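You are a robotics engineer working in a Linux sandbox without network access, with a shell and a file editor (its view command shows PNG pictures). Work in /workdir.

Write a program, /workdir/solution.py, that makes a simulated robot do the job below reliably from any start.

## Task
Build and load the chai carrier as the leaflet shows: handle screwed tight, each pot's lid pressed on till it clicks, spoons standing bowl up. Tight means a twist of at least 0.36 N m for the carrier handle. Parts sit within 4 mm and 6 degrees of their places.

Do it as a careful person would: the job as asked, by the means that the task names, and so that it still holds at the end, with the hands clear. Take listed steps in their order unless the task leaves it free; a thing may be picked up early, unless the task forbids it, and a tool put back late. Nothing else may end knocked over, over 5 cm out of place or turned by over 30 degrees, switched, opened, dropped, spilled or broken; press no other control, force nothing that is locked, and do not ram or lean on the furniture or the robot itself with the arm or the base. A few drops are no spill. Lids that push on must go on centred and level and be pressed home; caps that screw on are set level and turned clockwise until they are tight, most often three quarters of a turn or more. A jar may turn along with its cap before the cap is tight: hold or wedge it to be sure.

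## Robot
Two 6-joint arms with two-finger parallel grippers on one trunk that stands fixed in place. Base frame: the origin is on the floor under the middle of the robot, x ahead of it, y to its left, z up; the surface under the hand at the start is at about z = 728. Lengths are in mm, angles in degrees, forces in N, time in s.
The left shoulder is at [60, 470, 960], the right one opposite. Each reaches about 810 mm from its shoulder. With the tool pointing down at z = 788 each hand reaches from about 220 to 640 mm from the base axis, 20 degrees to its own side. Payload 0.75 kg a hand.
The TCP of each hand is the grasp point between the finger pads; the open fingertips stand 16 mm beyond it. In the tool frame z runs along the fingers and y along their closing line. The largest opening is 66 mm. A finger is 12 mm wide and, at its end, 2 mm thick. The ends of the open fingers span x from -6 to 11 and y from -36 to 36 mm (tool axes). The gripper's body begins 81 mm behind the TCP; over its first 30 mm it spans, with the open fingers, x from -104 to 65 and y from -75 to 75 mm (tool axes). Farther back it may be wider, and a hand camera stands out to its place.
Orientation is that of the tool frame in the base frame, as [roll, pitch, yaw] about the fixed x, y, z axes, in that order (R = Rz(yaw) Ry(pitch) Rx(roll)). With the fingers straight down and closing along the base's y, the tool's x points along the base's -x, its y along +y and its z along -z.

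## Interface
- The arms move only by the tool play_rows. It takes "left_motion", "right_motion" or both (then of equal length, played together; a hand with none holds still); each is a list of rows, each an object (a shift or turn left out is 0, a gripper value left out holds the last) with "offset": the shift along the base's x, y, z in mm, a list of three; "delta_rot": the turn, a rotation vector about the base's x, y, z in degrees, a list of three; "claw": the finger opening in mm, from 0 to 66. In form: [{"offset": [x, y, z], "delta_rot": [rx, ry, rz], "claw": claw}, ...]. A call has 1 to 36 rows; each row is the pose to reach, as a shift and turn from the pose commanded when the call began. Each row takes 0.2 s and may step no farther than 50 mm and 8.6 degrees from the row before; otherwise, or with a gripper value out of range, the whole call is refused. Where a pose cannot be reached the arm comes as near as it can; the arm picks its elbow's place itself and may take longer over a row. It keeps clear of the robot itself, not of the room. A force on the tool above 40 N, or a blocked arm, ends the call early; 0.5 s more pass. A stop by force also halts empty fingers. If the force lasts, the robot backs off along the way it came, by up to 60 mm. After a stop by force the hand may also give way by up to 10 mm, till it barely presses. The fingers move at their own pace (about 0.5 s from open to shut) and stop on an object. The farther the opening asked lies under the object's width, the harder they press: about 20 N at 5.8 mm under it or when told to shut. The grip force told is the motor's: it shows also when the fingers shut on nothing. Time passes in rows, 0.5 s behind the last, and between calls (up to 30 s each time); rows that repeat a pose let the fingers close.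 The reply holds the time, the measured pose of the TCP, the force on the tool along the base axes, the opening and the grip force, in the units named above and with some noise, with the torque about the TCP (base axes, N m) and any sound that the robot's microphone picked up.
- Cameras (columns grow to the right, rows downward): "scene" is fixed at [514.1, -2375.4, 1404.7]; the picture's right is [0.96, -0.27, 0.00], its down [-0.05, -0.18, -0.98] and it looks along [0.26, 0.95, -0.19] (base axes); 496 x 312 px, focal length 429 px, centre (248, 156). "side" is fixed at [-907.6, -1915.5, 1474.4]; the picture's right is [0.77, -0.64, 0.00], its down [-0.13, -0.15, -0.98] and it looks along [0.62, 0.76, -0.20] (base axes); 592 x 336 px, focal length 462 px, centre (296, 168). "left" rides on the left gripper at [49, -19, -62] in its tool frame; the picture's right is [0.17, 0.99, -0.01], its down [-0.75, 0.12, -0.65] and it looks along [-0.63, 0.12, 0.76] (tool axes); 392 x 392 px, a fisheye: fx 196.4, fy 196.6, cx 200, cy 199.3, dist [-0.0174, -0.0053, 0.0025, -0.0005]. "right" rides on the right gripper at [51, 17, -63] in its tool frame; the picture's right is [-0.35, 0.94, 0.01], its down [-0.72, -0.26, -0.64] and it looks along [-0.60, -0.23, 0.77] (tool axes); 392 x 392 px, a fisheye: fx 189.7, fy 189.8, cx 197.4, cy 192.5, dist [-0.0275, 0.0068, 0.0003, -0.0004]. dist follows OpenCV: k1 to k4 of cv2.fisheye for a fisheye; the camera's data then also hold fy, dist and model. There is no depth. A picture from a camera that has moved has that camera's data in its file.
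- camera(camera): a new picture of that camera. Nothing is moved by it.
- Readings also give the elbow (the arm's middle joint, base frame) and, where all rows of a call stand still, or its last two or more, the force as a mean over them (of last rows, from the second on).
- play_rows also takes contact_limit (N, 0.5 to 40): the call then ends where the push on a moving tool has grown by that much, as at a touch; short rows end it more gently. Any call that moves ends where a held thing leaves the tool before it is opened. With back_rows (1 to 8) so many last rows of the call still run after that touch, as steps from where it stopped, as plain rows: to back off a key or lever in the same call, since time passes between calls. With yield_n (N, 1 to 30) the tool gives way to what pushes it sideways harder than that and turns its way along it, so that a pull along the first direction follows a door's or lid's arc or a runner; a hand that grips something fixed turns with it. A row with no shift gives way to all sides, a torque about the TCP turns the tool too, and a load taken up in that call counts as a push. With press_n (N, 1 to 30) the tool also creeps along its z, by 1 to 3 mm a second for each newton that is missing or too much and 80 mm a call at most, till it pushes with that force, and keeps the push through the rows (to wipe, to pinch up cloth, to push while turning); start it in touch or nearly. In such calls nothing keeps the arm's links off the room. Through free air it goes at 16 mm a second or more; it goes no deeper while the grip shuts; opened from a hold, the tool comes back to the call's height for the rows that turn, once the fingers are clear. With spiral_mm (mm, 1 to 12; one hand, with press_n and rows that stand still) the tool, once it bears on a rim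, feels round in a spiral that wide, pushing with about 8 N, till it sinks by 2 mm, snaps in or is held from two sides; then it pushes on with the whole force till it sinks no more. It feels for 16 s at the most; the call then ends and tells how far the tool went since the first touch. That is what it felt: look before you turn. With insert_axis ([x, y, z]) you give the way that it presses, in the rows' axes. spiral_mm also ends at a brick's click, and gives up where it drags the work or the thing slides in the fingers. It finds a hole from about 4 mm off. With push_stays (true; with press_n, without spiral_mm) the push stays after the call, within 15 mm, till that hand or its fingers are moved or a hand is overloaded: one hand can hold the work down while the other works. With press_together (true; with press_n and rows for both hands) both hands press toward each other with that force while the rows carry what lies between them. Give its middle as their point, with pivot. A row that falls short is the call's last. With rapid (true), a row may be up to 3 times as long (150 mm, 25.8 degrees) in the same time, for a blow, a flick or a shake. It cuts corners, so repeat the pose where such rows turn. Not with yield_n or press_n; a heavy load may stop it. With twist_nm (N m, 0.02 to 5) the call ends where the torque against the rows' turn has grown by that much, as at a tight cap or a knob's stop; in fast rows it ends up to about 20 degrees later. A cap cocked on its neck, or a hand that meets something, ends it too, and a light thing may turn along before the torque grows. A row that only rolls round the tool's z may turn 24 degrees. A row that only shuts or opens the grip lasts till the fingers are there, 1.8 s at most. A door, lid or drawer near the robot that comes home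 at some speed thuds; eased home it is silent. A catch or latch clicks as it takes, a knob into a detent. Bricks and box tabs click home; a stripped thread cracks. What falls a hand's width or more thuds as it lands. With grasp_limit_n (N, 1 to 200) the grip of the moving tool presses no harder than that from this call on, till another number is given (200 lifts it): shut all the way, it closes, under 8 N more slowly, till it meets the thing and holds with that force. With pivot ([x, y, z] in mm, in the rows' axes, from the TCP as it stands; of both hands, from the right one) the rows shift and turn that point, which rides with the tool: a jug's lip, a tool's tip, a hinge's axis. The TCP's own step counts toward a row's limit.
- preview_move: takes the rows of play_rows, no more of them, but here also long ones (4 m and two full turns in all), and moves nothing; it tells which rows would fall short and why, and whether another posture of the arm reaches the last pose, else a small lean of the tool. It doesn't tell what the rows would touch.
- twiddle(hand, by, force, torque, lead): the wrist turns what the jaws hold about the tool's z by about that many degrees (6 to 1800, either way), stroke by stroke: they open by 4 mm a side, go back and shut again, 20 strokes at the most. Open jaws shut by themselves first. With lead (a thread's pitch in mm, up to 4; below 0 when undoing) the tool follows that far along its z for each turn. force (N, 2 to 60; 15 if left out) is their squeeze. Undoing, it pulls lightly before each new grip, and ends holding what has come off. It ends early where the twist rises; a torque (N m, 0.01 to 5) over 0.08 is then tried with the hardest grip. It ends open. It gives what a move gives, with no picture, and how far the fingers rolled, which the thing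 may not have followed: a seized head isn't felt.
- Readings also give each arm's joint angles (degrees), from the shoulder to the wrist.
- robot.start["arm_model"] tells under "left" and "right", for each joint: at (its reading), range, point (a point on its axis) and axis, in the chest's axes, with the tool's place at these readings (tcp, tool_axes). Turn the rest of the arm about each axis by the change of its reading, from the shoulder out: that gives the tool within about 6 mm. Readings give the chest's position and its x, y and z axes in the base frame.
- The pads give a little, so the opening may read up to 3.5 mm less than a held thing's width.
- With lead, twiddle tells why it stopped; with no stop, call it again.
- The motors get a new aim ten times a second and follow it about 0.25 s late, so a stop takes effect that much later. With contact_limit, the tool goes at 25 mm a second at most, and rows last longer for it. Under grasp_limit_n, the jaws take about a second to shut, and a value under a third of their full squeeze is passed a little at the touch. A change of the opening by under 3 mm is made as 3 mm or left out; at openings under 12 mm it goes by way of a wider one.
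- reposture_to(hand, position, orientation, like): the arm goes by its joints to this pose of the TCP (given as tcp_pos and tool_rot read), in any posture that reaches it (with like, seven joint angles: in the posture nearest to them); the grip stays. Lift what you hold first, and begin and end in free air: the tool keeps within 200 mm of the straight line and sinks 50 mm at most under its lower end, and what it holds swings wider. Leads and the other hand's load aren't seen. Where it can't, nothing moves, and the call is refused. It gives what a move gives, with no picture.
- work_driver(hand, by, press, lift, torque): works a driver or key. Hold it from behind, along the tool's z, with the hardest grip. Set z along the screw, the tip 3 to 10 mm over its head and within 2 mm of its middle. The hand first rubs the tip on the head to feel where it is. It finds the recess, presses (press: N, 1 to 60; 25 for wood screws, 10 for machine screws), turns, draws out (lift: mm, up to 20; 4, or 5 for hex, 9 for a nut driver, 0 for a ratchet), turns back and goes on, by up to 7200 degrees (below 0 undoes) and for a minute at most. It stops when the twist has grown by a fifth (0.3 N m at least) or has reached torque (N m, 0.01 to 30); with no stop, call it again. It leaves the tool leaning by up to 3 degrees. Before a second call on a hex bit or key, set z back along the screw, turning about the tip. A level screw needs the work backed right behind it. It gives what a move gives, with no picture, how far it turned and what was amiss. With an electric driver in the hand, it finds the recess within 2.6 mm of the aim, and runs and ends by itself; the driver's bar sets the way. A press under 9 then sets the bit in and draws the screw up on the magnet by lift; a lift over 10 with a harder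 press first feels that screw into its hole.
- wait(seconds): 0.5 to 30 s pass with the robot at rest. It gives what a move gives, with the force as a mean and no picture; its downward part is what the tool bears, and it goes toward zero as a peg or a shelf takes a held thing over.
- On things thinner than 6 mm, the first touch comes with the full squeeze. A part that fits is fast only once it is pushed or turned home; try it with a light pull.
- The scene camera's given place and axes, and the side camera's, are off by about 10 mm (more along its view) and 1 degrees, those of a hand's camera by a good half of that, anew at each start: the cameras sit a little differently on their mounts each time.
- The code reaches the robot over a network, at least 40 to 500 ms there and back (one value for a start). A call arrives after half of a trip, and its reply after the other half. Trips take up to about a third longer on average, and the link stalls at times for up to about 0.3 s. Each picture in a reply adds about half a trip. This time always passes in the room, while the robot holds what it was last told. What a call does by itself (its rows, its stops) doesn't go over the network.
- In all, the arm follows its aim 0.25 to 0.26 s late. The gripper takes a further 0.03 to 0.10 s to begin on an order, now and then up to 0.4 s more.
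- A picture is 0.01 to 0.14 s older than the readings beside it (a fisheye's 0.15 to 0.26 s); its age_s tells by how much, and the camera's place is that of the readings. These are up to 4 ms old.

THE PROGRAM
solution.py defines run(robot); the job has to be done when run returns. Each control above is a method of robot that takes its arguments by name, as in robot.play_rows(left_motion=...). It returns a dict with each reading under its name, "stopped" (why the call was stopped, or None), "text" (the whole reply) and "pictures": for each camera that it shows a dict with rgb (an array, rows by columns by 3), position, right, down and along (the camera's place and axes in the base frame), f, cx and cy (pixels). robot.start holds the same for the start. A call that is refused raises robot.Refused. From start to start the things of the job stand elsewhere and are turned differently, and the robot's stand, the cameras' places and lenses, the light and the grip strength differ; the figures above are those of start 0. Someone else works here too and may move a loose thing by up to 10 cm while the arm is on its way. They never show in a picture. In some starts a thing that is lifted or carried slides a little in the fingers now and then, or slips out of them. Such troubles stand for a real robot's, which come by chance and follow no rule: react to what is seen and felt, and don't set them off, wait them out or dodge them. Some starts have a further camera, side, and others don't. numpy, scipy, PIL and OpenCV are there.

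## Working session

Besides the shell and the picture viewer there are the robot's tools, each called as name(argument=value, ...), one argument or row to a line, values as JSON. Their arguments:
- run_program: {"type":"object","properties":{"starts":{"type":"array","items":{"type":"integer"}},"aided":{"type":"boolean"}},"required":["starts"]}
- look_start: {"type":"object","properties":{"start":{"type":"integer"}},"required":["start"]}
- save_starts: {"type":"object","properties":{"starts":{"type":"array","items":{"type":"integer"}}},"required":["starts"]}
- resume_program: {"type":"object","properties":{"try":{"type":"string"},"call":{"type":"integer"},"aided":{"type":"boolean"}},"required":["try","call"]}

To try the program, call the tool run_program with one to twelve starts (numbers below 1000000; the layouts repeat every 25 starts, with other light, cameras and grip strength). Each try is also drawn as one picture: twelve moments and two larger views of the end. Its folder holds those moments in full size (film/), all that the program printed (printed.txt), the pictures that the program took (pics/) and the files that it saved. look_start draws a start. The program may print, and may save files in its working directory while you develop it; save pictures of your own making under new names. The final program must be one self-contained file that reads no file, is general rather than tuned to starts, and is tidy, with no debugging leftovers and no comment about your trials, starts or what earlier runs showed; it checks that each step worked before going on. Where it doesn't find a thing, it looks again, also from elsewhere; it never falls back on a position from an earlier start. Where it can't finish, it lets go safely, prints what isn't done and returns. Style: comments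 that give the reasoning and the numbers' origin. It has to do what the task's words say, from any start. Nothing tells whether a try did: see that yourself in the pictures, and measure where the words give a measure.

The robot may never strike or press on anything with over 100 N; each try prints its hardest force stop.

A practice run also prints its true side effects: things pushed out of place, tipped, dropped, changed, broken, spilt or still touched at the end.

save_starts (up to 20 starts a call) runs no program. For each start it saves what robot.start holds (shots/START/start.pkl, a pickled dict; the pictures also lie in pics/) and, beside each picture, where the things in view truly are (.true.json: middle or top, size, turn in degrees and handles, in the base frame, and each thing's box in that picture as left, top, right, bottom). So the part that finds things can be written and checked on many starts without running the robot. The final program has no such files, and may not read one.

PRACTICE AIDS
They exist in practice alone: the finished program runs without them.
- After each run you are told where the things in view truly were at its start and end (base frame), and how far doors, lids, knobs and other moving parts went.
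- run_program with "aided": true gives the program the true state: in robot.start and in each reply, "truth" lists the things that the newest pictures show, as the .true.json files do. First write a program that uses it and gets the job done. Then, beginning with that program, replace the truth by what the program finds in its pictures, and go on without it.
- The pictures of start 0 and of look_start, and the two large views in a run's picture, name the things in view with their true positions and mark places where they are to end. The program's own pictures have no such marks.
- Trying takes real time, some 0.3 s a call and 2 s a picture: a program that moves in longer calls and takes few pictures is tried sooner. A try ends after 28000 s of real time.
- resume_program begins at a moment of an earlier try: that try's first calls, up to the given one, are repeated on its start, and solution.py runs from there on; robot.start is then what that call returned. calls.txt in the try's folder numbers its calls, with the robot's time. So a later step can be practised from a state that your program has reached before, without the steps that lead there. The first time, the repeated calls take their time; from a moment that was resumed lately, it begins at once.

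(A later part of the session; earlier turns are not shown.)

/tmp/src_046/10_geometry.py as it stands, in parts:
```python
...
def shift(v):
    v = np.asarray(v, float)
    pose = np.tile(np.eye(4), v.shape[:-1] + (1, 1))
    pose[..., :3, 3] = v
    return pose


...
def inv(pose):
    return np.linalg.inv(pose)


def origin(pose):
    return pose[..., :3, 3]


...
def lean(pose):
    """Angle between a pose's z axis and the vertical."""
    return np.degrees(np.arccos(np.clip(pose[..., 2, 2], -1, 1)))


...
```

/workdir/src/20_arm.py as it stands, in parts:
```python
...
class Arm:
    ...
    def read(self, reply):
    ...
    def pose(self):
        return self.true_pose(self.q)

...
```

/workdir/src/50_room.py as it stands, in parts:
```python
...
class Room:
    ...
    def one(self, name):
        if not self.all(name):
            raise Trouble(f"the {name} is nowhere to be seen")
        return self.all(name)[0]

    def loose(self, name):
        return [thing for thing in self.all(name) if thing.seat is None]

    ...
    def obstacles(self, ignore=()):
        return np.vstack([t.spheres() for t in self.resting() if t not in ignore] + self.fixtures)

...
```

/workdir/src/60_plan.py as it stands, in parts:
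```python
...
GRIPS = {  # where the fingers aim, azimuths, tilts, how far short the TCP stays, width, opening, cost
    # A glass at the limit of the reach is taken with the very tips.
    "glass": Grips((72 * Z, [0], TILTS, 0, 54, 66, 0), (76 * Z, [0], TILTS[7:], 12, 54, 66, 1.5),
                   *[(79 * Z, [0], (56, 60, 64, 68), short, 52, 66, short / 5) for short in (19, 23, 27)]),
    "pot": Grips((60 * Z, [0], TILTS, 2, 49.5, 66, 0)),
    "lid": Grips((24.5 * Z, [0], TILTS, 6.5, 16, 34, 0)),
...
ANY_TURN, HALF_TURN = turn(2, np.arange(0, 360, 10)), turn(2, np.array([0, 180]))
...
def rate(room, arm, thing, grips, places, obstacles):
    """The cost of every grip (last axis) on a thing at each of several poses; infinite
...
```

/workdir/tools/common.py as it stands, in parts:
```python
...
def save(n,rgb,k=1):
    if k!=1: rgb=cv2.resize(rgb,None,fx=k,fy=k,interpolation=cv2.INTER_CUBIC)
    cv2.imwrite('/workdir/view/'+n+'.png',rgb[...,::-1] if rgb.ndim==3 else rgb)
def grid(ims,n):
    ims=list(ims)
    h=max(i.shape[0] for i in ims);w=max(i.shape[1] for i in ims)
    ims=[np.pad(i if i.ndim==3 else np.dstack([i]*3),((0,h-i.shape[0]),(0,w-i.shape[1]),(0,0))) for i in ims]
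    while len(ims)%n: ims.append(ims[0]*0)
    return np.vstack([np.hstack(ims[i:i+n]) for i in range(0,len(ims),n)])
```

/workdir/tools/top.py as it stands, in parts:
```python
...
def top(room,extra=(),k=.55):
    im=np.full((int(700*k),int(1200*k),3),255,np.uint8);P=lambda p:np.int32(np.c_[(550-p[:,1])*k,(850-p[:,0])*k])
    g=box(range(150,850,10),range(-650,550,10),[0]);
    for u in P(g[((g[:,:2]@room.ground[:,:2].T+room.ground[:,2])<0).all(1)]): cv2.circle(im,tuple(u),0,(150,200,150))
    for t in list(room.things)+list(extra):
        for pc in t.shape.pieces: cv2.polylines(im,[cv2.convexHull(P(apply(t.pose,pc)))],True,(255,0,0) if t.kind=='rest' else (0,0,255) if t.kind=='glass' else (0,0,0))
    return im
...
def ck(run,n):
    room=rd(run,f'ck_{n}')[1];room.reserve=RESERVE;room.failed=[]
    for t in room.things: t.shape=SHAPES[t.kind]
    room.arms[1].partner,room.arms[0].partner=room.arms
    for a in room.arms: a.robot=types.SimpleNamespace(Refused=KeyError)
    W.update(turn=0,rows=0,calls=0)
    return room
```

View /workdir/view/a.png

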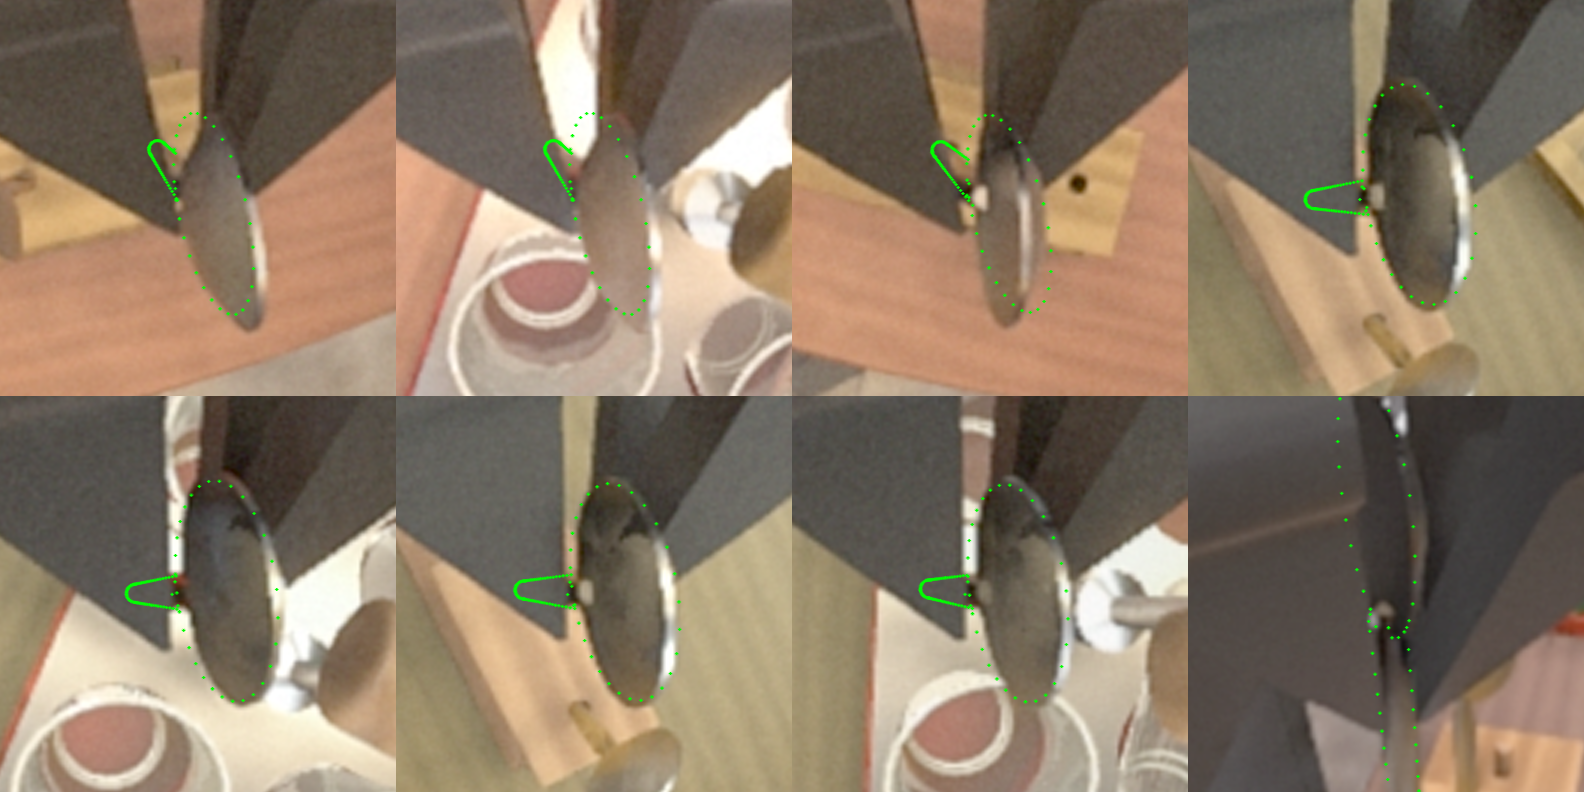

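```bash
cd /workdir && cat src/80_job.py
```

```text
# --------------------------------------------------------------------------------------
# The job.
# --------------------------------------------------------------------------------------
CARRIER_BODY = box((-165, 165), (-77, 77), (0, PLATE_SEAT))


def apart(a, b):
    return norm((origin(a) - origin(b))[:2])


def sink_plate(room, arm, target):
    """Lower the plate over the stud and then the pins; tells whether it got there. Where it
    lands on them it is stirred, aimed 5 mm deeper, which makes some 2 N. A harder push tips it
    in the fingers while the hand sinks on, so only the camera can tell how far it has got."""
    plate = arm.held
    for height in (60, 36, 36, 36):
        room.travel(arm, arm.solve(shift(height * Z) @ target @ inv(arm.in_hand))[0])
        check_hold(room, arm)
        if height < 40 and lean(plate.pose) < 3:
            break
    hand = inv(level(plate.pose, origin(plate.pose)[2])) @ arm.pose  # a slight sag is left as it is
    arm.settle(shift(32 * Z) @ target @ hand, within=0.6)
    circles = [shift(radius * heading(np.arange(0, 361, 40))) for radius in (1, 1.6, 2.2, 3)]
    turns = [turn(2, angle * np.array([0.5, 1, 0, -0.5, -1])) for angle in (0.6, 1.2, 2)]
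    for top, stirs in ((STUD_TOP, circles), (PIN_TOP, turns)):
        landed = top + 3 - PLATE_SEAT  # the plate is 3 mm thick
        goal = shift((landed - 5) * Z) @ target
        for stir in (*stirs, None):
            arm.move(shift(-1.5 * Z) @ goal @ hand, step=2.5)
            check_hold(room, arm)
            note('SINK', landed, (origin(arm.pose) - origin(target @ hand)), untwist(inv(target) @ plate.pose), rel('ring plate'))  #DEV
            if (origin(plate.pose) - origin(target))[2] < landed - 2:
                break
            if stir is None or lean(plate.pose) > 10:
                arm.move(shift(36 * Z) @ target @ hand, step=5)
                return False
            arm.follow(arm.solve(goal @ stir @ hand)[0])
    arm.move(target @ hand, step=2.5)
    return True


def lift_plate(room, plan, sagging):
    """Lift the plate till its lowest edge is clear of the rest. One that is to sag is held
    lightly meanwhile, so that it does so now, with that edge on the rest, and not on the way."""
    arm, plate, loosest = plan.arm, plan.thing, 20
    grasp(room, plan)
    for _ in range(10):
        if apply(plate.pose, plate.shape.corners)[:, 2].min() < room.table + PLATE_REST + 8:
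            arm.move(shift(25 * Z) @ arm.pose, step=5, grasp_limit_n=20 if sagging else 200)
        elif sagging and lean(arm.in_hand) > 180 - 34 and loosest > 8:
            loosest -= 4
            arm.grip(0, grasp_limit_n=loosest)
        else:
            break
        check_hold(room, arm)
    arm.grip(0, grasp_limit_n=200)


def fit_plate(room):
    """The held plate hides the base, so the empty hand goes there first to measure it. From
    then on the other hand's camera tells by how much the base has moved."""
    base, plate = room.one("base"), room.one("plate")
    seats = shift(PLATE_SEAT * Z) @ HALF_TURN
    sagging = min(arm.strength() for arm in room.arms) < FIRM_GRIP
    plan = Plan(room, plate, base.pose @ seats, grips=SAGGING_GRIPS if sagging else None)
    arm, views = plan.arm, []
    find_carrier(room, arm.partner)
    watched = base.pose
    get_ready(room, plan)
    for rise in (85, 35):
        room.travel(arm, room.raised(arm, arm.solve(plan.target @ plan.end_grip)[0], rise)[-1])
        views.append(arm.look())
    if not locate_carrier(room, views, STUD_TOP * Z):
        raise Trouble("the base is not where it was")
    correction = base.pose @ inv(watched)
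    note('correction', sagging, untwist(inv(watched) @ base.pose))  #DEV
    lift_plate(room, plan, sagging)
    aside = arm.q
    for aim in AIMS:
        room.travel(arm, aside)
        find_carrier(room, arm.partner)
        room.park(arm.partner)
        note('watched', untwist(inv(watched) @ base.pose), tsay('base'))  #DEV
        move_carrier(room, correction @ (base.pose if apart(base.pose, watched) > 1.5 else watched))
        target = best_place(room, arm, base.pose @ seats)
        if sink_plate(room, arm, shift(aim) @ target):
            break
    else:
        raise Trouble("the plate does not go over the stud and the pins")
    release(arm)
    found = refit(Thing("plate", target), [arm.look()], slack=(6, 6, 6, 4, 4, 4), reaches=(10, 8, 6, 4, 3, 2))
    plate.pose, off = found.pose, untwist(inv(target) @ found.pose)
    note('INSPECT plate', found.merit, off, rel('ring plate'))  #DEV
    if found.merit < 1 or abs(off[2]) > 4.5 or norm(off[3:5]) > 2.5:  # on one pin it would lean by 3 degrees
        raise Trouble("the plate does not lie flat on the sleeve")
    plate.seat = inv(base.pose) @ target
    move_carrier(room, level(plate.pose @ inv(plate.seat), origin(base.pose)[2]))


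def straight_way(start, goal, step):
    return np.array([between(start, goal, part) for part in np.linspace(0, 1, int(apart(start, goal) / step) + 2)])


def tow_way(room, goal):
    """Poses by which the carrier slides to about the goal, keeping as far as it can from
    what stands beside its way. Found stage by stage on a lattice."""
    line = straight_way(room.one("base").pose, goal, 8)
    side, yaw = combos(np.arange(-60, 61, 4), np.arange(-22.5, 23, 1.5))
    poses = line[:, None] @ shift(np.outer(side, X)) @ turn(2, yaw)
    others = room.obstacles(room.carrier() + room.all("rest"))
    gaps = np.array([clearance(row, [CARRIER_BODY], others) for row in poses])
    costs = np.exp(-gaps / 4) + 0.01 * ((side / 30)**2 + (yaw / 10)**2)

    def excess(arm, points, reach):
        return np.maximum(norm((points - origin(arm.shoulder))[..., :2]) - reach, 0)

    # In the end, one hand has to stand upright over the stud, and one that reaches the spoons
    # has to get round behind the handle. The reaches follow from the arm's links.
    ends, spoons = poses[-1], room.one("block").middle
    costs[-1] = 4 * costs[-1] + 0.1 * np.min([excess(arm, origin(ends), 555) for arm in room.arms], 0) + 0.02 * np.min(
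        [excess(arm, spoons, 740) + excess(arm, origin(ends @ shift([-150 * arm.sign, 58, 0])), 530) for arm in room.arms], 0)
    steps = cdist(*[np.c_[side / 4, yaw / 1.5]] * 2)
    steps = np.where(steps < 1.5, 0.004 * steps, np.inf)
    total, came = np.where((side == 0) & (yaw == 0), 0, np.inf), []
    for cost in costs[1:]:
        came.append((total + steps).argmin(1))
        total = (total + steps).min(1) + cost
    way = [total.argmin()]
    for before in came[::-1]:
        way.insert(0, before[way[0]])
    note('tow gap', gaps[np.arange(len(way)), way].min())  #DEV
    return poses[np.arange(len(way)), way]


def slide_carrier(room, arm, way, hand):
    """Take the hand along with the carrier, keeping its pose in the carrier's axes."""
    q, ok = arm.solve(way @ hand)
    if not ok.all():
        raise Trouble("the carrier's way is out of reach")
    arm.follow(q[1:])
    arm.follow([2 * q[-1] - arm.q])  # the soft arm lags under the drag: go on by as much
    note('towed', untwist(inv(arm.true_pose(q[-1])) @ arm.pose), tsay('base'), tsay('handle'))  #DEV
    arm.follow([arm.q])
    move_carrier(room, level(arm.pose @ inv(hand), room.table))


def rest_spots(room, stations, spots=None):
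    """Where the plate's rest may go, on the given spots or anywhere free, and what will be in
    the way when it is taken from there: the carrier at the stations, with its handle and with
    the glasses, or with the pots too if the glasses are in by now."""
    rest, filled = room.one("rest"), BIG_HOLES[:6 if room.loose("glass") else 8]
    load = np.vstack([SHAPES["base"].spheres, SHAPES["plate"].spheres + [0, 0, PLATE_SEAT, 0],
                      rod(40 * Z, 150 * Z, 6, 10), spheres(ring(172 * Z, 32, 16)[:, :3], 10)]
                     + [rod(hole + 30 * Z, hole + 80 * Z, 33, 15) for hole in filled])
    later = np.vstack([room.obstacles(room.carrier() + [rest])]
                      + [spheres(apply(pose, load[:, :3]), load[:, 3]) for pose in stations])
    if spots is None:
        spots = free_spots(room, rest, later, 4)
    if not len(spots):
        raise Trouble("there is no free spot for the rest")
    return (spots[:, None] @ HALF_TURN).reshape(-1, 4, 4), later


def move_rest(room, stations, spots=None, needed=True):
    spots, later = rest_spots(room, stations, spots)
    plan = Plan(room, room.one("rest"), spots, later=later)
    if needed or plan.cost < np.inf:
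        pick(room, plan)
        put_down(room, plan.arm, plan.target)


def tow_plan(room, arm, way):
    plate = room.one("plate")
    others = room.obstacles(room.carrier() + room.all("rest"))
    return Plan(room, plate, way[-1:] @ plate.seat, [arm], others, grips=WEB_GRIPS)


def tow(room, arm, way):
    """Pull the carrier along by its plate. Should the fingers lose it, they take it anew,
    since half way the carrier leaves no spot for the rest in the other hand."""
    base, goal = room.one("base"), way[-1]
    for _ in range(3):
        try:
            grasp(room, tow_plan(room, arm, way))
            slide_carrier(room, arm, way, inv(way[0]) @ arm.pose)
        except Trouble as trouble:
            print(f"While pulling the carrier: {trouble}.")
            room.failed.append(arm.pose)
        release(arm, 20)
        if not locate_carrier(room, [arm.look()]):
            find_carrier(room, arm)
        if apart(base.pose, goal) < 25:
            return
        way = tow_way(room, goal)
    raise Trouble("the carrier does not come along")


def bring_near(room):
    """The base stands too far off for an upright hand, so it takes the place of the rest: one
    hand holds the rest up while the other pulls the carrier by its plate."""
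    base = room.one("base")
    if not room.homes:
        room.wanted["rest"] = 1
        take_stock(room, [view for arm in room.arms for view in room.look_at(arm, room.centre)], patch(room.centre, 200))
        room.homes = {name: level(room.one(name).pose, room.table) for name in ("rest", "base")}
    near, far = room.homes["rest"], room.homes["base"]
    # Nearer than x = 358, a hand would not fit between the carrier and the robot's deck.
    goal = between(near, far, max(358 - origin(near)[0], 0) / (origin(far) - origin(near))[0])
    rest, way = room.one("rest"), tow_way(room, goal)
    if apart(way[0], way[-1]) < 25:
        return
    spots, later = rest_spots(room, way[-1:])
    lift = min((Plan(room, rest, spots, [arm], later) for arm in room.arms),
               key=lambda plan: plan.cost + tow_plan(room, plan.arm.partner, way).cost)
    pick(room, lift)
    room.park(lift.arm)
    tow(room, lift.arm.partner, way)
    room.park(lift.arm.partner)
    spots, later = rest_spots(room, [base.pose])
    put_down(room, lift.arm, best_place(room, lift.arm, np.vstack([spots, [lift.target]]), later))


def pushing_hands(plate, best):
    """Poses of the shut fingers in touch with the plate's near edge: at the best spot along
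    it, or else at those where the load leaves most room."""
    hands = Grips(*[([x, -84, -11], np.arange(20, 161, 10), TILTS[1:9], 16, 0, 0, abs(x - best) / 15)
                    for x in (best, 0, -85, 85)])
    for _ in range(4):
        gaps = clearance(hands.poses, finger_pieces(0), rod([-120, -74, -2], [120, -74, -2], 0, 2))
        hands.poses = shift(np.outer(gaps, Y)) @ hands.poses
    hands.poses = inv(plate.seat) @ shift(PLATE_SEAT * Z) @ hands.poses  # the plate may lie either way round
    return hands


def push_toward(room, home):
    """Push the carrier on by 50 mm at most, along a line through its middle. A line that passes
    beside the middle steers it, as if its friction acted 130 mm out."""
    base, plate = room.one("base"), room.one("plate")
    x, y, _, _, _, yaw = untwist(inv(base.pose) @ home)
    slant = np.clip(x / max(y, 25), -0.35, 0.35)  # more, and the fingers would slide along the edge
    way = base.pose @ shift(np.outer(np.linspace(-12, np.clip(y - 4, 25, 50), 9), [slant, 1, 0]))
    hands = pushing_hands(plate, -74 * slant + np.clip(130**2 * np.radians(yaw) / max(y, 80), -70, 70))
    plan = Plan(room, plate, way[-1:] @ plate.seat, later=room.obstacles(room.carrier()), grips=hands)
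    note('PUSH', plan.arm.side, plan.cost, x, y, yaw, 180 - lean(plan.grip), bearing(axis_of(plan.grip)), origin(plan.grip))  #DEV
    if plan.cost == np.inf:
        raise Trouble("no hand can get at the carrier's edge")
    arm, hand = plan.arm, plate.seat @ plan.grip
    room.park(arm.partner)
    arm.grip(0)
    room.travel(arm, arm.solve(shift(30 * Z) @ way[0] @ hand)[0])
    arm.settle(way[0] @ hand, within=2.5, tries=2)
    slide_carrier(room, arm, way, hand)
    arm.move(base.pose @ shift([0, -25, 25]) @ hand, step=10)
    find_carrier(room)


def clear_way(room, needed=True):
    """Take the rest out of the carrier's way home. This is tried as soon as the glasses have
    left room for it, since pots are handed from arm to arm on that ground."""
    base, rest = room.one("base"), room.one("rest")
    way = straight_way(base.pose, room.homes["base"], 40)
    if clearance(way, [CARRIER_BODY], rest.spheres()).min() < 0:
        move_rest(room, [*(way @ shift(12 * X)), *(way @ shift(-12 * X)), base.pose @ shift(-50 * Y)], needed=needed)


def put_back(room):
    """Push the carrier home, since a grip on the handle might work it loose; then bring the
    rest home. The task allows 50 mm, of which half is left for errors."""
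    base, rest, homes = room.one("base"), room.one("rest"), room.homes
    for _ in range(10):
        _, y, _, _, _, yaw = untwist(inv(base.pose) @ homes["base"])
        if y < (18 if abs(yaw) < 15 else -5):  # one that is askew may go a little beyond
            break
        clear_way(room)
        push_toward(room, homes["base"])
    if apart(base.pose, homes["base"]) > 40:
        raise Trouble("the carrier has not got back to its place")
    if apart(rest.pose, homes["rest"]) > 30:
        spots = homes["rest"] @ shift(box((0, -15, 15), (0, -15, 15), [0]))
        gaps = clearance(spots, rest.shape.pieces, room.obstacles([rest]))
        move_rest(room, [base.pose], spots[:1] if gaps[0] > 20 else spots[gaps >= min(gaps.max(), 6)])


# The task asks for 0.36 N m. The wrist's own friction reads as 0.1 more, and a margin is added.
TIGHT = 0.62
PITCH = 1.25  # an M8 thread


def turn_bar(arm):
    """One stroke clockwise, a call at a time since a thread comes tight within a few degrees.
    Gives the twist at its end."""
    arm.follow([arm.q], effort=pushing(arm, -3 * Z))
    twist_felt = 0.0
    while twist_felt < TIGHT and arm.q[5] < 156:
        arm.play([arm.command @ turn(2, min(16 if twist_felt < 0.2 else 2.5, 160 - arm.q[5]))])
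        twist_felt = arm.reply[arm.side + "_torque"][2]
        if twist_felt > .17: note('twist', arm.q[5], *feel(arm), tsay('handle'), tsay('base'))  #DEV
    arm.follow([arm.q - 0.5 * np.eye(6)[5]])
    return twist_felt


def on_bar(arm, handle):
    """The upright grip on the handle's bar that leaves the wrist most room to turn it."""
    grips = [frame(apply(handle.pose, (BAR_HEIGHT + 3) * Z), -Z, way * axis_of(handle.pose, 0)) for way in (1, -1)]
    q, ok = arm.solve(np.array(grips))
    return grips[np.where(ok & (q[:, 5] > -160), q[:, 5], np.inf).argmin()]


def stand_handle(room, handle, height, along):
    """Note how high the handle stands on the stud, and which way its bar points."""
    base = room.one("base")
    handle.seat = shift(height * Z) @ turn(2, bearing(along) - bearing(axis_of(base.pose, 0)))
    handle.pose = base.pose @ handle.seat


def find_bar(room, arm, handle):
    """Look how the handle stands on the stud; it may have turned any way."""
    views, height = [arm.look()], origin(handle.seat)[2]
    found = max((refit(Thing("handle", handle.pose @ turn(2, yaw)), views, slack=(5, 5, 3, 1, 1, 12))
                 for yaw in range(0, 180, 9)), key=lambda found: found.merit)
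    note('bar', found.merit, apply(inv(room.one("base").pose), origin(found.pose)), bearing(axis_of(found.pose, 0)), tsay('handle'))  #DEV
    record('seen', views[0].index, 'handle', found.pose)  #DEV
    if found.merit < 1:
        if height > PLATE_SEAT:  # it has not been turned yet, so it may have toppled
            handle.seat, room.in_work = None, handle
        raise Trouble("the handle is not seen on the stud")
    stand_handle(room, handle, height, axis_of(found.pose, 0))
    handle.pose = found.pose


def screw_on_handle(room):
    """One hand holds the carrier by its plate while the other turns the bar from above."""
    insert(room, "handle", THREAD_START * Z)
    handle, plate = room.one("handle"), room.one("plate")
    arm = room.nearest_arm(handle.middle)
    holder = arm.partner
    room.fixtures.append(rod(apply(handle.pose, 270 * Z), apply(handle.pose, 370 * Z), 130, 30))  # the turning hand
    plan = Plan(room, plate, plate.pose[None], [holder], grips=WEB_GRIPS)
    room.fixtures.pop()
    grasp(room, plan)
    arm.grip(44)
    room.travel(arm, arm.solve(shift(BACK * Z) @ on_bar(arm, handle))[0])
    find_bar(room, arm, handle)
    goal = on_bar(arm, handle)
    room.travel(arm, arm.solve(shift(BACK * Z) @ goal)[0])
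    for _ in range(14):  # half a turn each; the thread is about four turns long
        arm.move(goal, step=10)
        arm.settle(goal, within=1.2, tries=2)
        if not 13 < arm.grip(0) < 23:
            raise Trouble("the fingers missed the handle's bar")
        begin = arm.q[5]
        tight = turn_bar(arm) >= TIGHT
        note('stroke', arm.q[5], origin(arm.pose) - origin(goal), *feel(arm), tsay('handle'), tsay('base'))  #DEV
        goal = goal @ turn(2, arm.q[5] - begin) @ shift((arm.q[5] - begin) / 360 * PITCH * Z)
        stand_handle(room, handle, PLATE_SEAT, axis_of(goal, 0))
        arm.grip(44)
        arm.move(shift(32 * Z) @ goal, step=12)
        if tight:
            break
        arm.follow(np.linspace(arm.q, arm.q - 180 * np.eye(6)[5], 24))
        goal = goal @ turn(2, 180)
    release(holder, 20)
    move_carrier(room, plate.pose @ inv(plate.seat))
    if not tight:
        raise Trouble("the handle turns but does not come tight")


# The leaflet's steps. Far holes are filled before near ones, which would be in the hand's way.
POTS = (("white", 40), ("green", -40))
STEPS = [
    ("the sleeve on the stud", insert, "sleeve", TRAY_FLOOR * Z),
    ("the ring plate on the base", fit_plate),
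    ("the carrier within reach", bring_near),
    ("the handle screwed on tight", screw_on_handle),
    *[(f"glass {i + 1} in its hole", insert, "glass", spot)
      for i, spot in enumerate(box((50, -50, -128), (40, -40), [TRAY_FLOOR]))],
    ("the plate's rest out of the way", clear_way, False),
    *[(f"the {colour} pot in its hole", insert, colour + " pot", [128, y, TRAY_FLOOR]) for colour, y in POTS],
    *[(f"the {colour} lid pressed on", insert, colour + " lid", [128, y, 66]) for colour, y in POTS],
    *[(f"the {which} spoon in its hole", insert, "spoon", [0, y, SPOON_SEAT]) for which, y in (("far", 58), ("near", -58))],
    ("the carrier and the plate's rest back in their places", put_back),
]
```

```bash
cd /workdir && cat src/50_room.py src/55_survey.py; cat tools/top.py
```

```text
# --------------------------------------------------------------------------------------
# What stands where, and ways through it.
# --------------------------------------------------------------------------------------
# The rest of the hand in tool axes, as convex pieces (from the task's figures and from
# pictures of one hand by the other): the fingers' rail, the wrist, the bracket on its back.
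HAND_BODY = [box((-30, 25), (-75, 75), (-76, -102)), box((-32, 28), (-30, 30), (-100, -215)),
             box((-115, -30), (-23, 23), (-88, -137))]
CAMERA_BODY = box((-14, 14), (-14, 14), (3, -20))  # in the camera's axes
# The robot's own deck, where rows are cut short: it ends at x = 180 and z = 840.
DECK = np.vstack([rod([x, -600, 820], [x, 600, 820], 21, 15) for x in (160, 125)]
                 + [spheres(box([100], (-470, 470), [860]), 70)])
# A way leaves each of its ends by one of these steps aside, and then by one of the rises.
SIDESTEPS = [0 * Z, *[far * heading(angle) + 15 * Z for far in (35, 75) for angle in range(0, 360, 45)]]
KEPT_LEVEL = ("pot", "plate")  # one would spill, the other swing in the fingers
RISES = (0, 50, 100, 160, 220)
RESERVE = 2.5  # room that a plan leaves, since a grip never comes out quite as planned


def hand_pieces(arm):
    return HAND_BODY + [apply(arm.told_mount, CAMERA_BODY)]


def clearance(poses, pieces, obstacles, floor=-np.inf):
    """Least gap between the convex pieces, at each of the poses, and the spheres or the
    floor. Gaps over 30 mm are not told apart."""
    if len(poses) > 300:  # in lots, to spare memory
        return np.concatenate([clearance(lot, pieces, obstacles, floor)
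                               for lot in np.array_split(poses, len(poses) // 300 + 1)])
    gap = np.full(len(poses), 30.0)
    for piece in pieces if len(poses) else []:
        corners = apply(poses, piece)
        gap = np.minimum(gap, corners[..., 2].min(1) - floor)
        reach = obstacles[:, 3:] + 30
        near = obstacles[np.all((obstacles[:, :3] + reach > corners.min((0, 1)))
                                & (obstacles[:, :3] - reach < corners.max((0, 1))), 1)]
        apart = cdist(corners.mean(1), near[:, :3]) - near[:, 3] - norm(piece - piece.mean(0)).max()
        i, j = np.nonzero(apart < gap[:, None])
        local = np.einsum("nij,ni->nj", poses[i, :3, :3], near[j, :3] - origin(poses)[i])
        faces = faces_of(piece)
        np.minimum.at(gap, i, (local @ faces[:, :3].T + faces[:, 3]).max(1) - near[j, 3])
    return gap


class Room:
    """The table and everything on it, as spheres that the hands keep away from."""

    def __init__(self, robot):
        self.arms = [Arm(robot, "left"), Arm(robot, "right")]
        self.arms[1].partner, self.arms[0].partner = self.arms
        self.table = TABLE_ABOUT
        # Till the table has been surveyed, nothing goes lower than the tallest part stands.
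        self.floor = TABLE_ABOUT + 160
        self.centre = None  # the spot of the table where the ring plate lay
        self.ground = None  # the sides of the patch of table that the parts stood on
        self.things, self.fixtures = [], [DECK]
        self.wanted = dict(STOCK)  # how many of each thing there have to be
        self.homes = {}  # where the things stood that are moved only for a while
        self.in_work = None  # the thing that was handled last
        self.failed = []  # tool poses at which something went wrong
        self.reserve = RESERVE

    def all(self, name):
        return [thing for thing in self.things if thing.name == name]

    def one(self, name):
        if not self.all(name):
            raise Trouble(f"the {name} is nowhere to be seen")
        return self.all(name)[0]

    def loose(self, name):
        return [thing for thing in self.all(name) if thing.seat is None]

    def carrier(self):
        return [thing for thing in self.things if thing.seat is not None or thing.kind == "base"]

    def top_of_carrier(self):
        return self.one("plate" if any(thing.kind == "plate" for thing in self.carrier()) else "base")

    def nearest_arm(self, point):
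        return min(self.arms, key=lambda arm: norm(origin(arm.shoulder) - point))

    def resting(self):
        return [thing for thing in self.things if all(thing is not arm.held for arm in self.arms)]

    def obstacles(self, ignore=()):
        return np.vstack([t.spheres() for t in self.resting() if t not in ignore] + self.fixtures)

    def body_of(self, arm):
        """An arm's hand, forearm and load, as an obstacle to the other arm."""
        wrist = apply(arm.pose, -HAND * Z)
        parts = [spheres(apply(arm.pose, np.vstack(finger_pieces(arm.width) + hand_pieces(arm))), 12),
                 rod(apply(arm.pose, -70 * Z), wrist, 35, 25), rod(wrist, arm.reply[arm.side + "_elbow"], 45, 40)]
        if arm.held:
            arm.held.pose = arm.pose @ arm.in_hand
            parts.append(arm.held.spheres())
        return np.vstack(parts)

    def home(self, arm):
        """Out to the arm's own side, high over the table and out of the other's way."""
        return arm.solve(aimed(origin(arm.nominal) + [300, -60 * arm.sign, 50], -12 * arm.sign, 10))[0]

    def raised(self, arm, q, rise):
        """The way straight up from a posture, drawn in toward the shoulder where it must be."""
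        pose = arm.true_pose(q)
        for back in (0, 0.3, 0.6, 1.0) if rise else ():
            path = arm.straight(shift(rise * (Z - back * heading(arm.outward(origin(pose))))) @ pose, q, 20)
            if path is not None:
                return path
        return []

    def route(self, arm, goal):
        """Motor angles that lead to a posture without touching anything, or None."""
        pieces = finger_pieces(arm.width) + hand_pieces(arm)
        if arm.held:
            pieces += [apply(arm.in_hand, piece) for piece in arm.held.shape.pieces]
        obstacles = np.vstack([self.obstacles(), self.body_of(arm.partner)])
        ends = arm.true_pose(np.array([arm.q, goal]))
        end_gaps = clearance(ends, pieces, obstacles, self.floor)
        if end_gaps[1] < -3:
            return None
        # Should these sag on a long way, their far edges drop by up to 80 and 40 mm.
        far = arm.held and np.abs(goal - arm.q).max() > 25
        wanted_rise = {"plate": 160, "rest": 100}.get(arm.held.kind, 0) if far else 0

        def lack(path):
            """How much of its safe distance a path lacks at the worst; 1 is a touch."""
            path = np.array(path)
            poses = arm.true_pose(np.vstack([path, (path[1:] + path[:-1]) / 2]))
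            if np.abs(np.diff(path, axis=0)).max(initial=0) > 31 or self.spills(arm, poses):
                return np.inf
            # 22 mm allows for sag and cut corners; near the ends, what they leave will do.
            away = cdist(origin(poses), origin(ends))
            need = np.minimum(22, (np.minimum(end_gaps - 2, 10) + 0.12 * np.maximum(away - 40, 0)).min(1))
            # Away from the ends, stay over the glasses too: one may have been moved.
            aside = cdist(origin(poses)[:, :2], origin(ends)[:, :2]).min(1)
            floor = np.maximum(self.floor, self.table + 80 * (aside > 80))
            return max(0, ((need - clearance(poses, pieces, obstacles, floor)) / np.maximum(need, 5)).max())

        def exits(q, steps):
            """The best way out to each height."""
            legs = [[q] + leg for step in steps
                    for leg in [arm.straight(shift(step) @ arm.true_pose(q), q, 12)] if leg]
            legs = [leg for leg in legs if lack(leg) < 0.6] or [[q]]
            return [min((leg + self.raised(arm, leg[-1], rise) for leg in legs), key=lack) for rise in RISES]

        best = (0.6, None)
        for steps, via in ((SIDESTEPS[:1], []), (SIDESTEPS, []), (SIDESTEPS, [self.home(arm)])):
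            if not via:
                lasts = exits(goal, steps)
                pairs = [(first, last[::-1], min(up, down)) for up, first in zip(RISES, exits(arm.q, steps))
                         for down, last in zip(RISES, lasts)]
            for path, last, rise in sorted(pairs, key=lambda pair: len(pair[0] + pair[1])):
                for q in via + last[:1]:
                    path = path + self.sweep(arm, path[-1], q)
                path = path + last[1:]
                best = min(best, (max(lack(path), (wanted_rise - rise) / 300), path[1:]), key=lambda pair: pair[0])
                if best[0] < 0.1:
                    return best[1]
        note('tight route', best[0])  #DEV
        return best[1]

    def spills(self, arm, poses):
        return arm.held and arm.held.kind in KEPT_LEVEL and \
            lean(poses @ arm.in_hand).max() > lean(arm.pose @ arm.in_hand) + 12

    def sweep(self, arm, start, goal):
        """Evenly from one posture to another, with what is held kept level if it has to be."""
        count = int(np.max(np.abs(goal - start) / [3.5, 3.5, 4.5, 7, 6, 7])) + 1
        path = np.linspace(start, goal, count + 1)[1:]
        if arm.held and arm.held.kind in KEPT_LEVEL:
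            ups = np.linspace(*axis_of(arm.true_pose(np.array([start, goal])) @ arm.in_hand), count + 1)[1:]
            for q, up in zip(path, unit(ups)):
                wrist = arm.true_pose(q) @ shift(-HAND * Z)
                righting = np.degrees(np.cross(axis_of(wrist @ arm.in_hand), up)) @ wrist[:3, :3]
                upright, ok = arm.solve(wrist @ twist(np.r_[0, 0, 0, righting]) @ shift(HAND * Z))
                if ok:
                    q[:] = upright
        return list(path)

    def travel(self, arm, goal):
        path = self.route(arm, goal)
        if path is None:
            self.failed.append(arm.true_pose(goal))
            raise Trouble(f"no free way for the {arm.side} arm")
        arm.extra_trail *= 0.7
        stopped = arm.follow(path)
        if stopped:
            raise Trouble(f"the {arm.side} arm was stopped on its way: {stopped}")
        miss = untwist(inv(arm.true_pose(goal)) @ arm.pose)
        arm.command_known &= norm(miss[:3]) < 6 and norm(miss[3:]) < 1  # what friction can explain
        arm.fix_command()
        if norm(origin(arm.pose) - origin(arm.true_pose(goal))) > 14:
            raise Trouble(f"the {arm.side} arm is held up at {origin(arm.pose).round()}")

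    def is_parked(self, arm):
        return norm(origin(arm.pose) - origin(arm.true_pose(self.home(arm)))) < 30

    def park(self, arm):
        if not self.is_parked(arm):
            self.travel(arm, self.home(arm))

    def look_at(self, arm, point, swing=0, tilt=5, away=210):
        """Take a picture of a spot, from about `away` with the least tilt that the arm can
        reach. Gives it in a list, which is empty if there is no way there."""
        if not arm.partner.held:
            self.park(arm.partner)
        for more in (0, 50, 100):
            tilts = np.arange(tilt, 62, 4.0)
            q, ok = arm.solve(aimed(point, arm.outward(point) + swing, tilts)
                              @ shift(np.outer(away + more + tilts, [0.08, 0, -1])))
            for goal in q[ok][:4:3]:
                if clearance(arm.true_pose(goal[None]), finger_pieces(arm.width) + hand_pieces(arm),
                             self.obstacles(), self.floor) > 12 and self.route(arm, goal) is not None:
                    self.travel(arm, goal)
                    return [arm.look()]
        return []


# --------------------------------------------------------------------------------------
# Keeping track of the things.
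# --------------------------------------------------------------------------------------
# What the job needs, the easiest to tell first, since each rules out its spot for the rest.
STOCK = {"plate": 1, "base": 1, "glass": 6, "block": 1, "green lid": 1, "white lid": 1,
         "green pot": 1, "white pot": 1, "handle": 1, "sleeve": 1, "spoon": 2}
CROSSWISE = np.arange(-135, -45, 1.2)  # the turns of what is laid out facing the robot
# Spots that each arm looks at on its side: ahead of the plate's rest and to the side of it,
# the least tilt of the hand, and how far it swings round from its straight way there.
SURVEY = [(170, 70, 25, 0), (300, 200, 25, -35), (350, 250, 30, 0), (320, 280, 25, 35), (300, 370, 20, 0),
          (150, 370, 10, 0), (160, 240, 15, 0), (10, 230, 5, 0), (0, 360, 5, 0)]


def survey(room, swing=0):
    """Pictures of the whole working area."""
    views = []
    for arm in room.arms[::-1]:
        for ahead, aside, tilt, more in SURVEY:
            views += room.look_at(arm, room.centre + [ahead, aside * arm.sign, 0], swing + more * arm.sign, tilt)
    return views


def map_clutter(room, views):
    """What has no part in the job: two leaflets at the back, and to the right two bowls,
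    beyond which stands a tiffin frame some 230 mm tall."""
    def around(kind, xs, ys, count, yaws=None):
        grid = level_grid(xs, ys, CELL) + room.centre * [1, 1, 0]
        return [Thing(kind, pose) for score, pose in
                guesses(kind, RESTS[kind][0], views, grid, room.table, count, yaws) if score > 0.15]

    bowls = around("bowl", (-50, 480), (-720, -340), 2)
    room.things += bowls + around("leaflet", (200, 620), (-400, 400), 1, CROSSWISE) \
        + around("leaflet", (180, 720), (-1000, -300), 1, CROSSWISE)
    for bowl in bowls:
        room.fixtures.append(spheres(bowl.middle + box((-60, 0, 60), [-130], (0, 60, 120, 180)), 45))


def whole_table(room):
    return level_grid((-200, 520), (-620, 500), CELL) + room.centre * [1, 1, 0]


def patch(spot, half):
    return level_grid((-half, half), (-half, half), CELL) + spot * [1, 1, 0]


def take_stock(room, views, grid, ways=1):
    """Search the views for whatever is missing. Gives the names that stay missing."""
    for name, count in room.wanted.items():
        lack = count - len(room.all(name))
        if lack and name == "spoon" and room.all("block"):
            room.things += standing_spoons(room.one("block"), views, room.table, room.resting(), lack)
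            lack = (count - len(room.all(name))) * (ways > 1)
        if lack:
            room.things += search(name, views, grid, room.table, room.resting(), ways + (name == "handle"), lack,
                                  CROSSWISE if name in ("plate", "base", "block", "rest") else None)
    return [name for name, count in room.wanted.items() if len(room.all(name)) < count]


def prepare(room):
    """Calibrate the arms and find the things, from other sides too if some are hidden."""
    room.things, room.fixtures = [], [DECK]
    room.things.append(Thing("plate", calibrate(room)))
    views = survey(room)
    map_clutter(room, views)
    for swing in (35, -35, None):
        missing = take_stock(room, views, whole_table(room))
        note('missing', missing, stock_errors(room))  #DEV
        if not missing or swing is None:
            break
        views += survey(room, swing)
    room.one("base")
    room.ground = ConvexHull(np.vstack([apply(thing.pose, thing.shape.corners)[:, :2]
                                        for thing in room.things if thing.name in STOCK])).equations
    room.floor = room.table


def level(pose, height):
    """The pose set level at a height."""
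    return shift([*origin(pose)[:2], height]) @ turn(2, bearing(axis_of(pose, 0)))


def move_carrier(room, pose):
    room.one("base").pose = pose
    for thing in room.things:
        if thing.seat is not None:
            thing.pose = pose @ thing.seat


def locate_carrier(room, views, spot=0 * Z):
    """Measure the carrier anew, by the ring plate once that is on. Whatever calibration has
    left over is taken up so that the given spot of the carrier comes out right."""
    base, part = room.one("base"), room.top_of_carrier()
    seat = np.eye(4) if part is base else part.seat
    best, screens = None, [thing for thing in room.things if thing is not part]
    for y, x, yaw in zip(*combos((0, -9, 9), (0, -9, 9), (0, -5, 5))):
        guess = level(base.pose, room.table) @ shift([x, y, 0]) @ turn(2, yaw)
        fit = Fit(part.shape.outline, guess @ seat, views, (8, 8, 2, 0.4, 0.4, 3), (8, 6, 4, 3, 2, 2),
                  screens, guess @ shift(spot))
        if best is None or fit.share > best.share + 0.05:
            best = fit
        if best.share > 0.62:
            break
    pose = best.pose @ inv(seat) @ shift(spot)
    note('carrier', best.share, best.count, untwist(inv(level(base.pose, room.table) @ shift(spot)) @ pose))  #DEV
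    seen = best.share > 0.52 and best.count > 50
    if seen:
        move_carrier(room, level(pose, origin(pose)[2]) @ shift(-spot))
    return seen


def find_carrier(room, arm=None):
    """Look at the carrier, and search round about if it has been moved."""
    base = room.one("base")
    views = look_round(room, base.middle, (0,), arm)
    if views and not locate_carrier(room, views):
        name, rise = ("base", 0) if room.top_of_carrier() is base else ("plate", PLATE_SEAT - PLATE_REST)
        views += look_round(room, base.middle, (-35, 35), arm)
        for found in search(name, views, patch(base.middle, 320), room.table + rise, [], yaws=CROSSWISE):
            move_carrier(room, level(found.pose, room.table))


def look_round(room, spot, swings=(-35, 0, 35), arm=None):
    spot = np.r_[spot[:2], room.table + 20]
    return [view for swing in swings for view in room.look_at(arm or room.nearest_arm(spot), spot, swing, 20)]


def look_again(room, everywhere):
    """After trouble: find anew the thing that was being handled, near its last spot or else
    anywhere, standing or lying. Till then the hands keep above all that may have moved."""
    def review(things, grid, least):
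        merits = {}
        for thing in things:
            found = refit_widely(thing, views, room.resting())
            thing.pose, merits[thing] = found.pose, found.merit
        room.things = [thing for thing in room.things if merits.get(thing, least) >= least]
        take_stock(room, views, grid, 2)
        for thing, merit in merits.items():  # a faint sight of it counts if there is no better
            if 1 < merit < least and len(room.all(thing.name)) < room.wanted[thing.name]:
                room.things.append(thing)

    thing, views = room.in_work, []
    loose = [other for other in room.resting() if other.name in room.wanted and other not in room.carrier()]
    room.floor = room.table + 110
    try:
        find_carrier(room)
        if thing in loose:
            views += look_round(room, thing.middle)
            review(room.all("block") + room.loose("spoon") if thing.kind == "spoon" else [thing],
                   patch(thing.middle, 130 + thing.shape.size), 1.4)
        if everywhere or any(len(room.all(name)) < count for name, count in room.wanted.items()):
            views += survey(room, 25 * (-1)**len(room.failed))
            review([other for other in loose if other in room.things], whole_table(room), 1)
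        note('looked again', stock_errors(room))  #DEV
    finally:
        room.floor = room.table


__name__='x';exec(open('/workdir/tools/mock.py').read())
def top(room,extra=(),k=.55):
    im=np.full((int(700*k),int(1200*k),3),255,np.uint8);P=lambda p:np.int32(np.c_[(550-p[:,1])*k,(850-p[:,0])*k])
    g=box(range(150,850,10),range(-650,550,10),[0]);
    for u in P(g[((g[:,:2]@room.ground[:,:2].T+room.ground[:,2])<0).all(1)]): cv2.circle(im,tuple(u),0,(150,200,150))
    for t in list(room.things)+list(extra):
        for pc in t.shape.pieces: cv2.polylines(im,[cv2.convexHull(P(apply(t.pose,pc)))],True,(255,0,0) if t.kind=='rest' else (0,0,255) if t.kind=='glass' else (0,0,0))
    return im
if len(sys.argv)>1:
    ims=[]
    for n in sys.argv[1].split(','):
        room=load(f'/tmp/fail{n}.pkl');im=top(room);cv2.putText(im,n,(5,20),0,.7,(0,0,0),2);ims.append(im)
    save('a',grid(ims,2))
def ck(run,n):
    room=rd(run,f'ck_{n}')[1];room.reserve=RESERVE;room.failed=[]
    for t in room.things: t.shape=SHAPES[t.kind]
    room.arms[1].partner,room.arms[0].partner=room.arms
    for a in room.arms: a.robot=types.SimpleNamespace(Refused=KeyError)
    W.update(turn=0,rows=0,calls=0)
    return room
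```

```bash
cd /workdir/tools && cat > x.py <<'E'
import sys;sys.argv=sys.argv[:1]
exec(open('top.py').read())
G=GRIPS['spoon'];tip=origin(inv(G.poses));ang=np.degrees(np.arctan2(50-tip[:,0],tip[:,2]+62));blind=ang>24
ims=[]
for run in ('048_start167','048_start63','048_start168','046_start152'):
    room=ck(run,15 if '048' in run else 14);base=room.one('base');ims.append(top(room))
    sp=room.loose('spoon')[0]
    for y in (58,-58):
      T=base.pose@shift([0,y,14])@ANY_TURN
      for arm in room.arms:
        for res in (2.5,0):
          room.reserve=res
          c=rate(room,arm,sp,G,T,room.obstacles()).min(0)+G.costs
          print(run,y,arm.side,res,'sighted',c[~blind].min().round(2),(180-lean(G.poses[~blind][c[~blind].argmin()])).round(),'blind',c[blind].min().round(2))
save('a',grid(ims,2))
E
python3 x.py
```

```text
048_start167 58 left 2.5 sighted 1.04 28.0 blind 1.67
048_start167 58 left 0 sighted 1.04 28.0 blind 1.67
048_start167 58 right 2.5 sighted 2.37 42.0 blind 2.88
048_start167 58 right 0 sighted 2.37 42.0 blind 2.88
048_start167 -58 left 2.5 sighted 0.63 21.0 blind 1.69
048_start167 -58 left 0 sighted 0.63 21.0 blind 1.69
048_start167 -58 right 2.5 sighted 0.62 21.0 blind 2.48
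048_start167 -58 right 0 sighted 0.62 21.0 blind 2.48
048_start63 58 left 2.5 sighted 1.07 28.0 blind 1.77
048_start63 58 left 0 sighted 1.07 28.0 blind 1.77
048_start63 58 right 2.5 sighted 2.44 42.0 blind 2.79
048_start63 58 right 0 sighted 2.44 42.0 blind 2.79
048_start63 -58 left 2.5 sighted 0.65 21.0 blind 1.75
048_start63 -58 left 0 sighted 0.65 21.0 blind 1.75
048_start63 -58 right 2.5 sighted 0.62 21.0 blind 1.78
048_start63 -58 right 0 sighted 0.62 21.0 blind 1.78
048_start168 58 left 2.5 sighted 0.95 21.0 blind 1.75
048_start168 58 left 0 sighted 0.95 21.0 blind 1.75
048_start168 58 right 2.5 sighted 2.61 49.0 blind 4.39
048_start168 58 right 0 sighted 2.61 49.0 blind 3.49
048_start168 -58 left 2.5 sighted 0.67 21.0 blind inf
048_start168 -58 left 0 sighted 0.67 21.0 blind 3.1
048_start168 -58 right 2.5 sighted 0.62 21.0 blind 1.74
048_start168 -58 right 0 sighted 0.62 21.0 blind 1.74
046_start152 58 left 2.5 sighted 0.87 21.0 blind 1.51
046_start152 58 left 0 sighted 0.87 21.0 blind 1.51
046_start152 58 right 2.5 sighted inf 0.0 blind 3.56
046_start152 58 right 0 sighted 3.02 49.0 blind 3.51
046_start152 -58 left 2.5 sighted 0.59 14.0 blind 1.48
046_start152 -58 left 0 sighted 0.59 14.0 blind 1.48
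046_start152 -58 right 2.5 sighted 0.5 14.0 blind 1.35
046_start152 -58 right 0 sighted 0.5 14.0 blind 1.35
```

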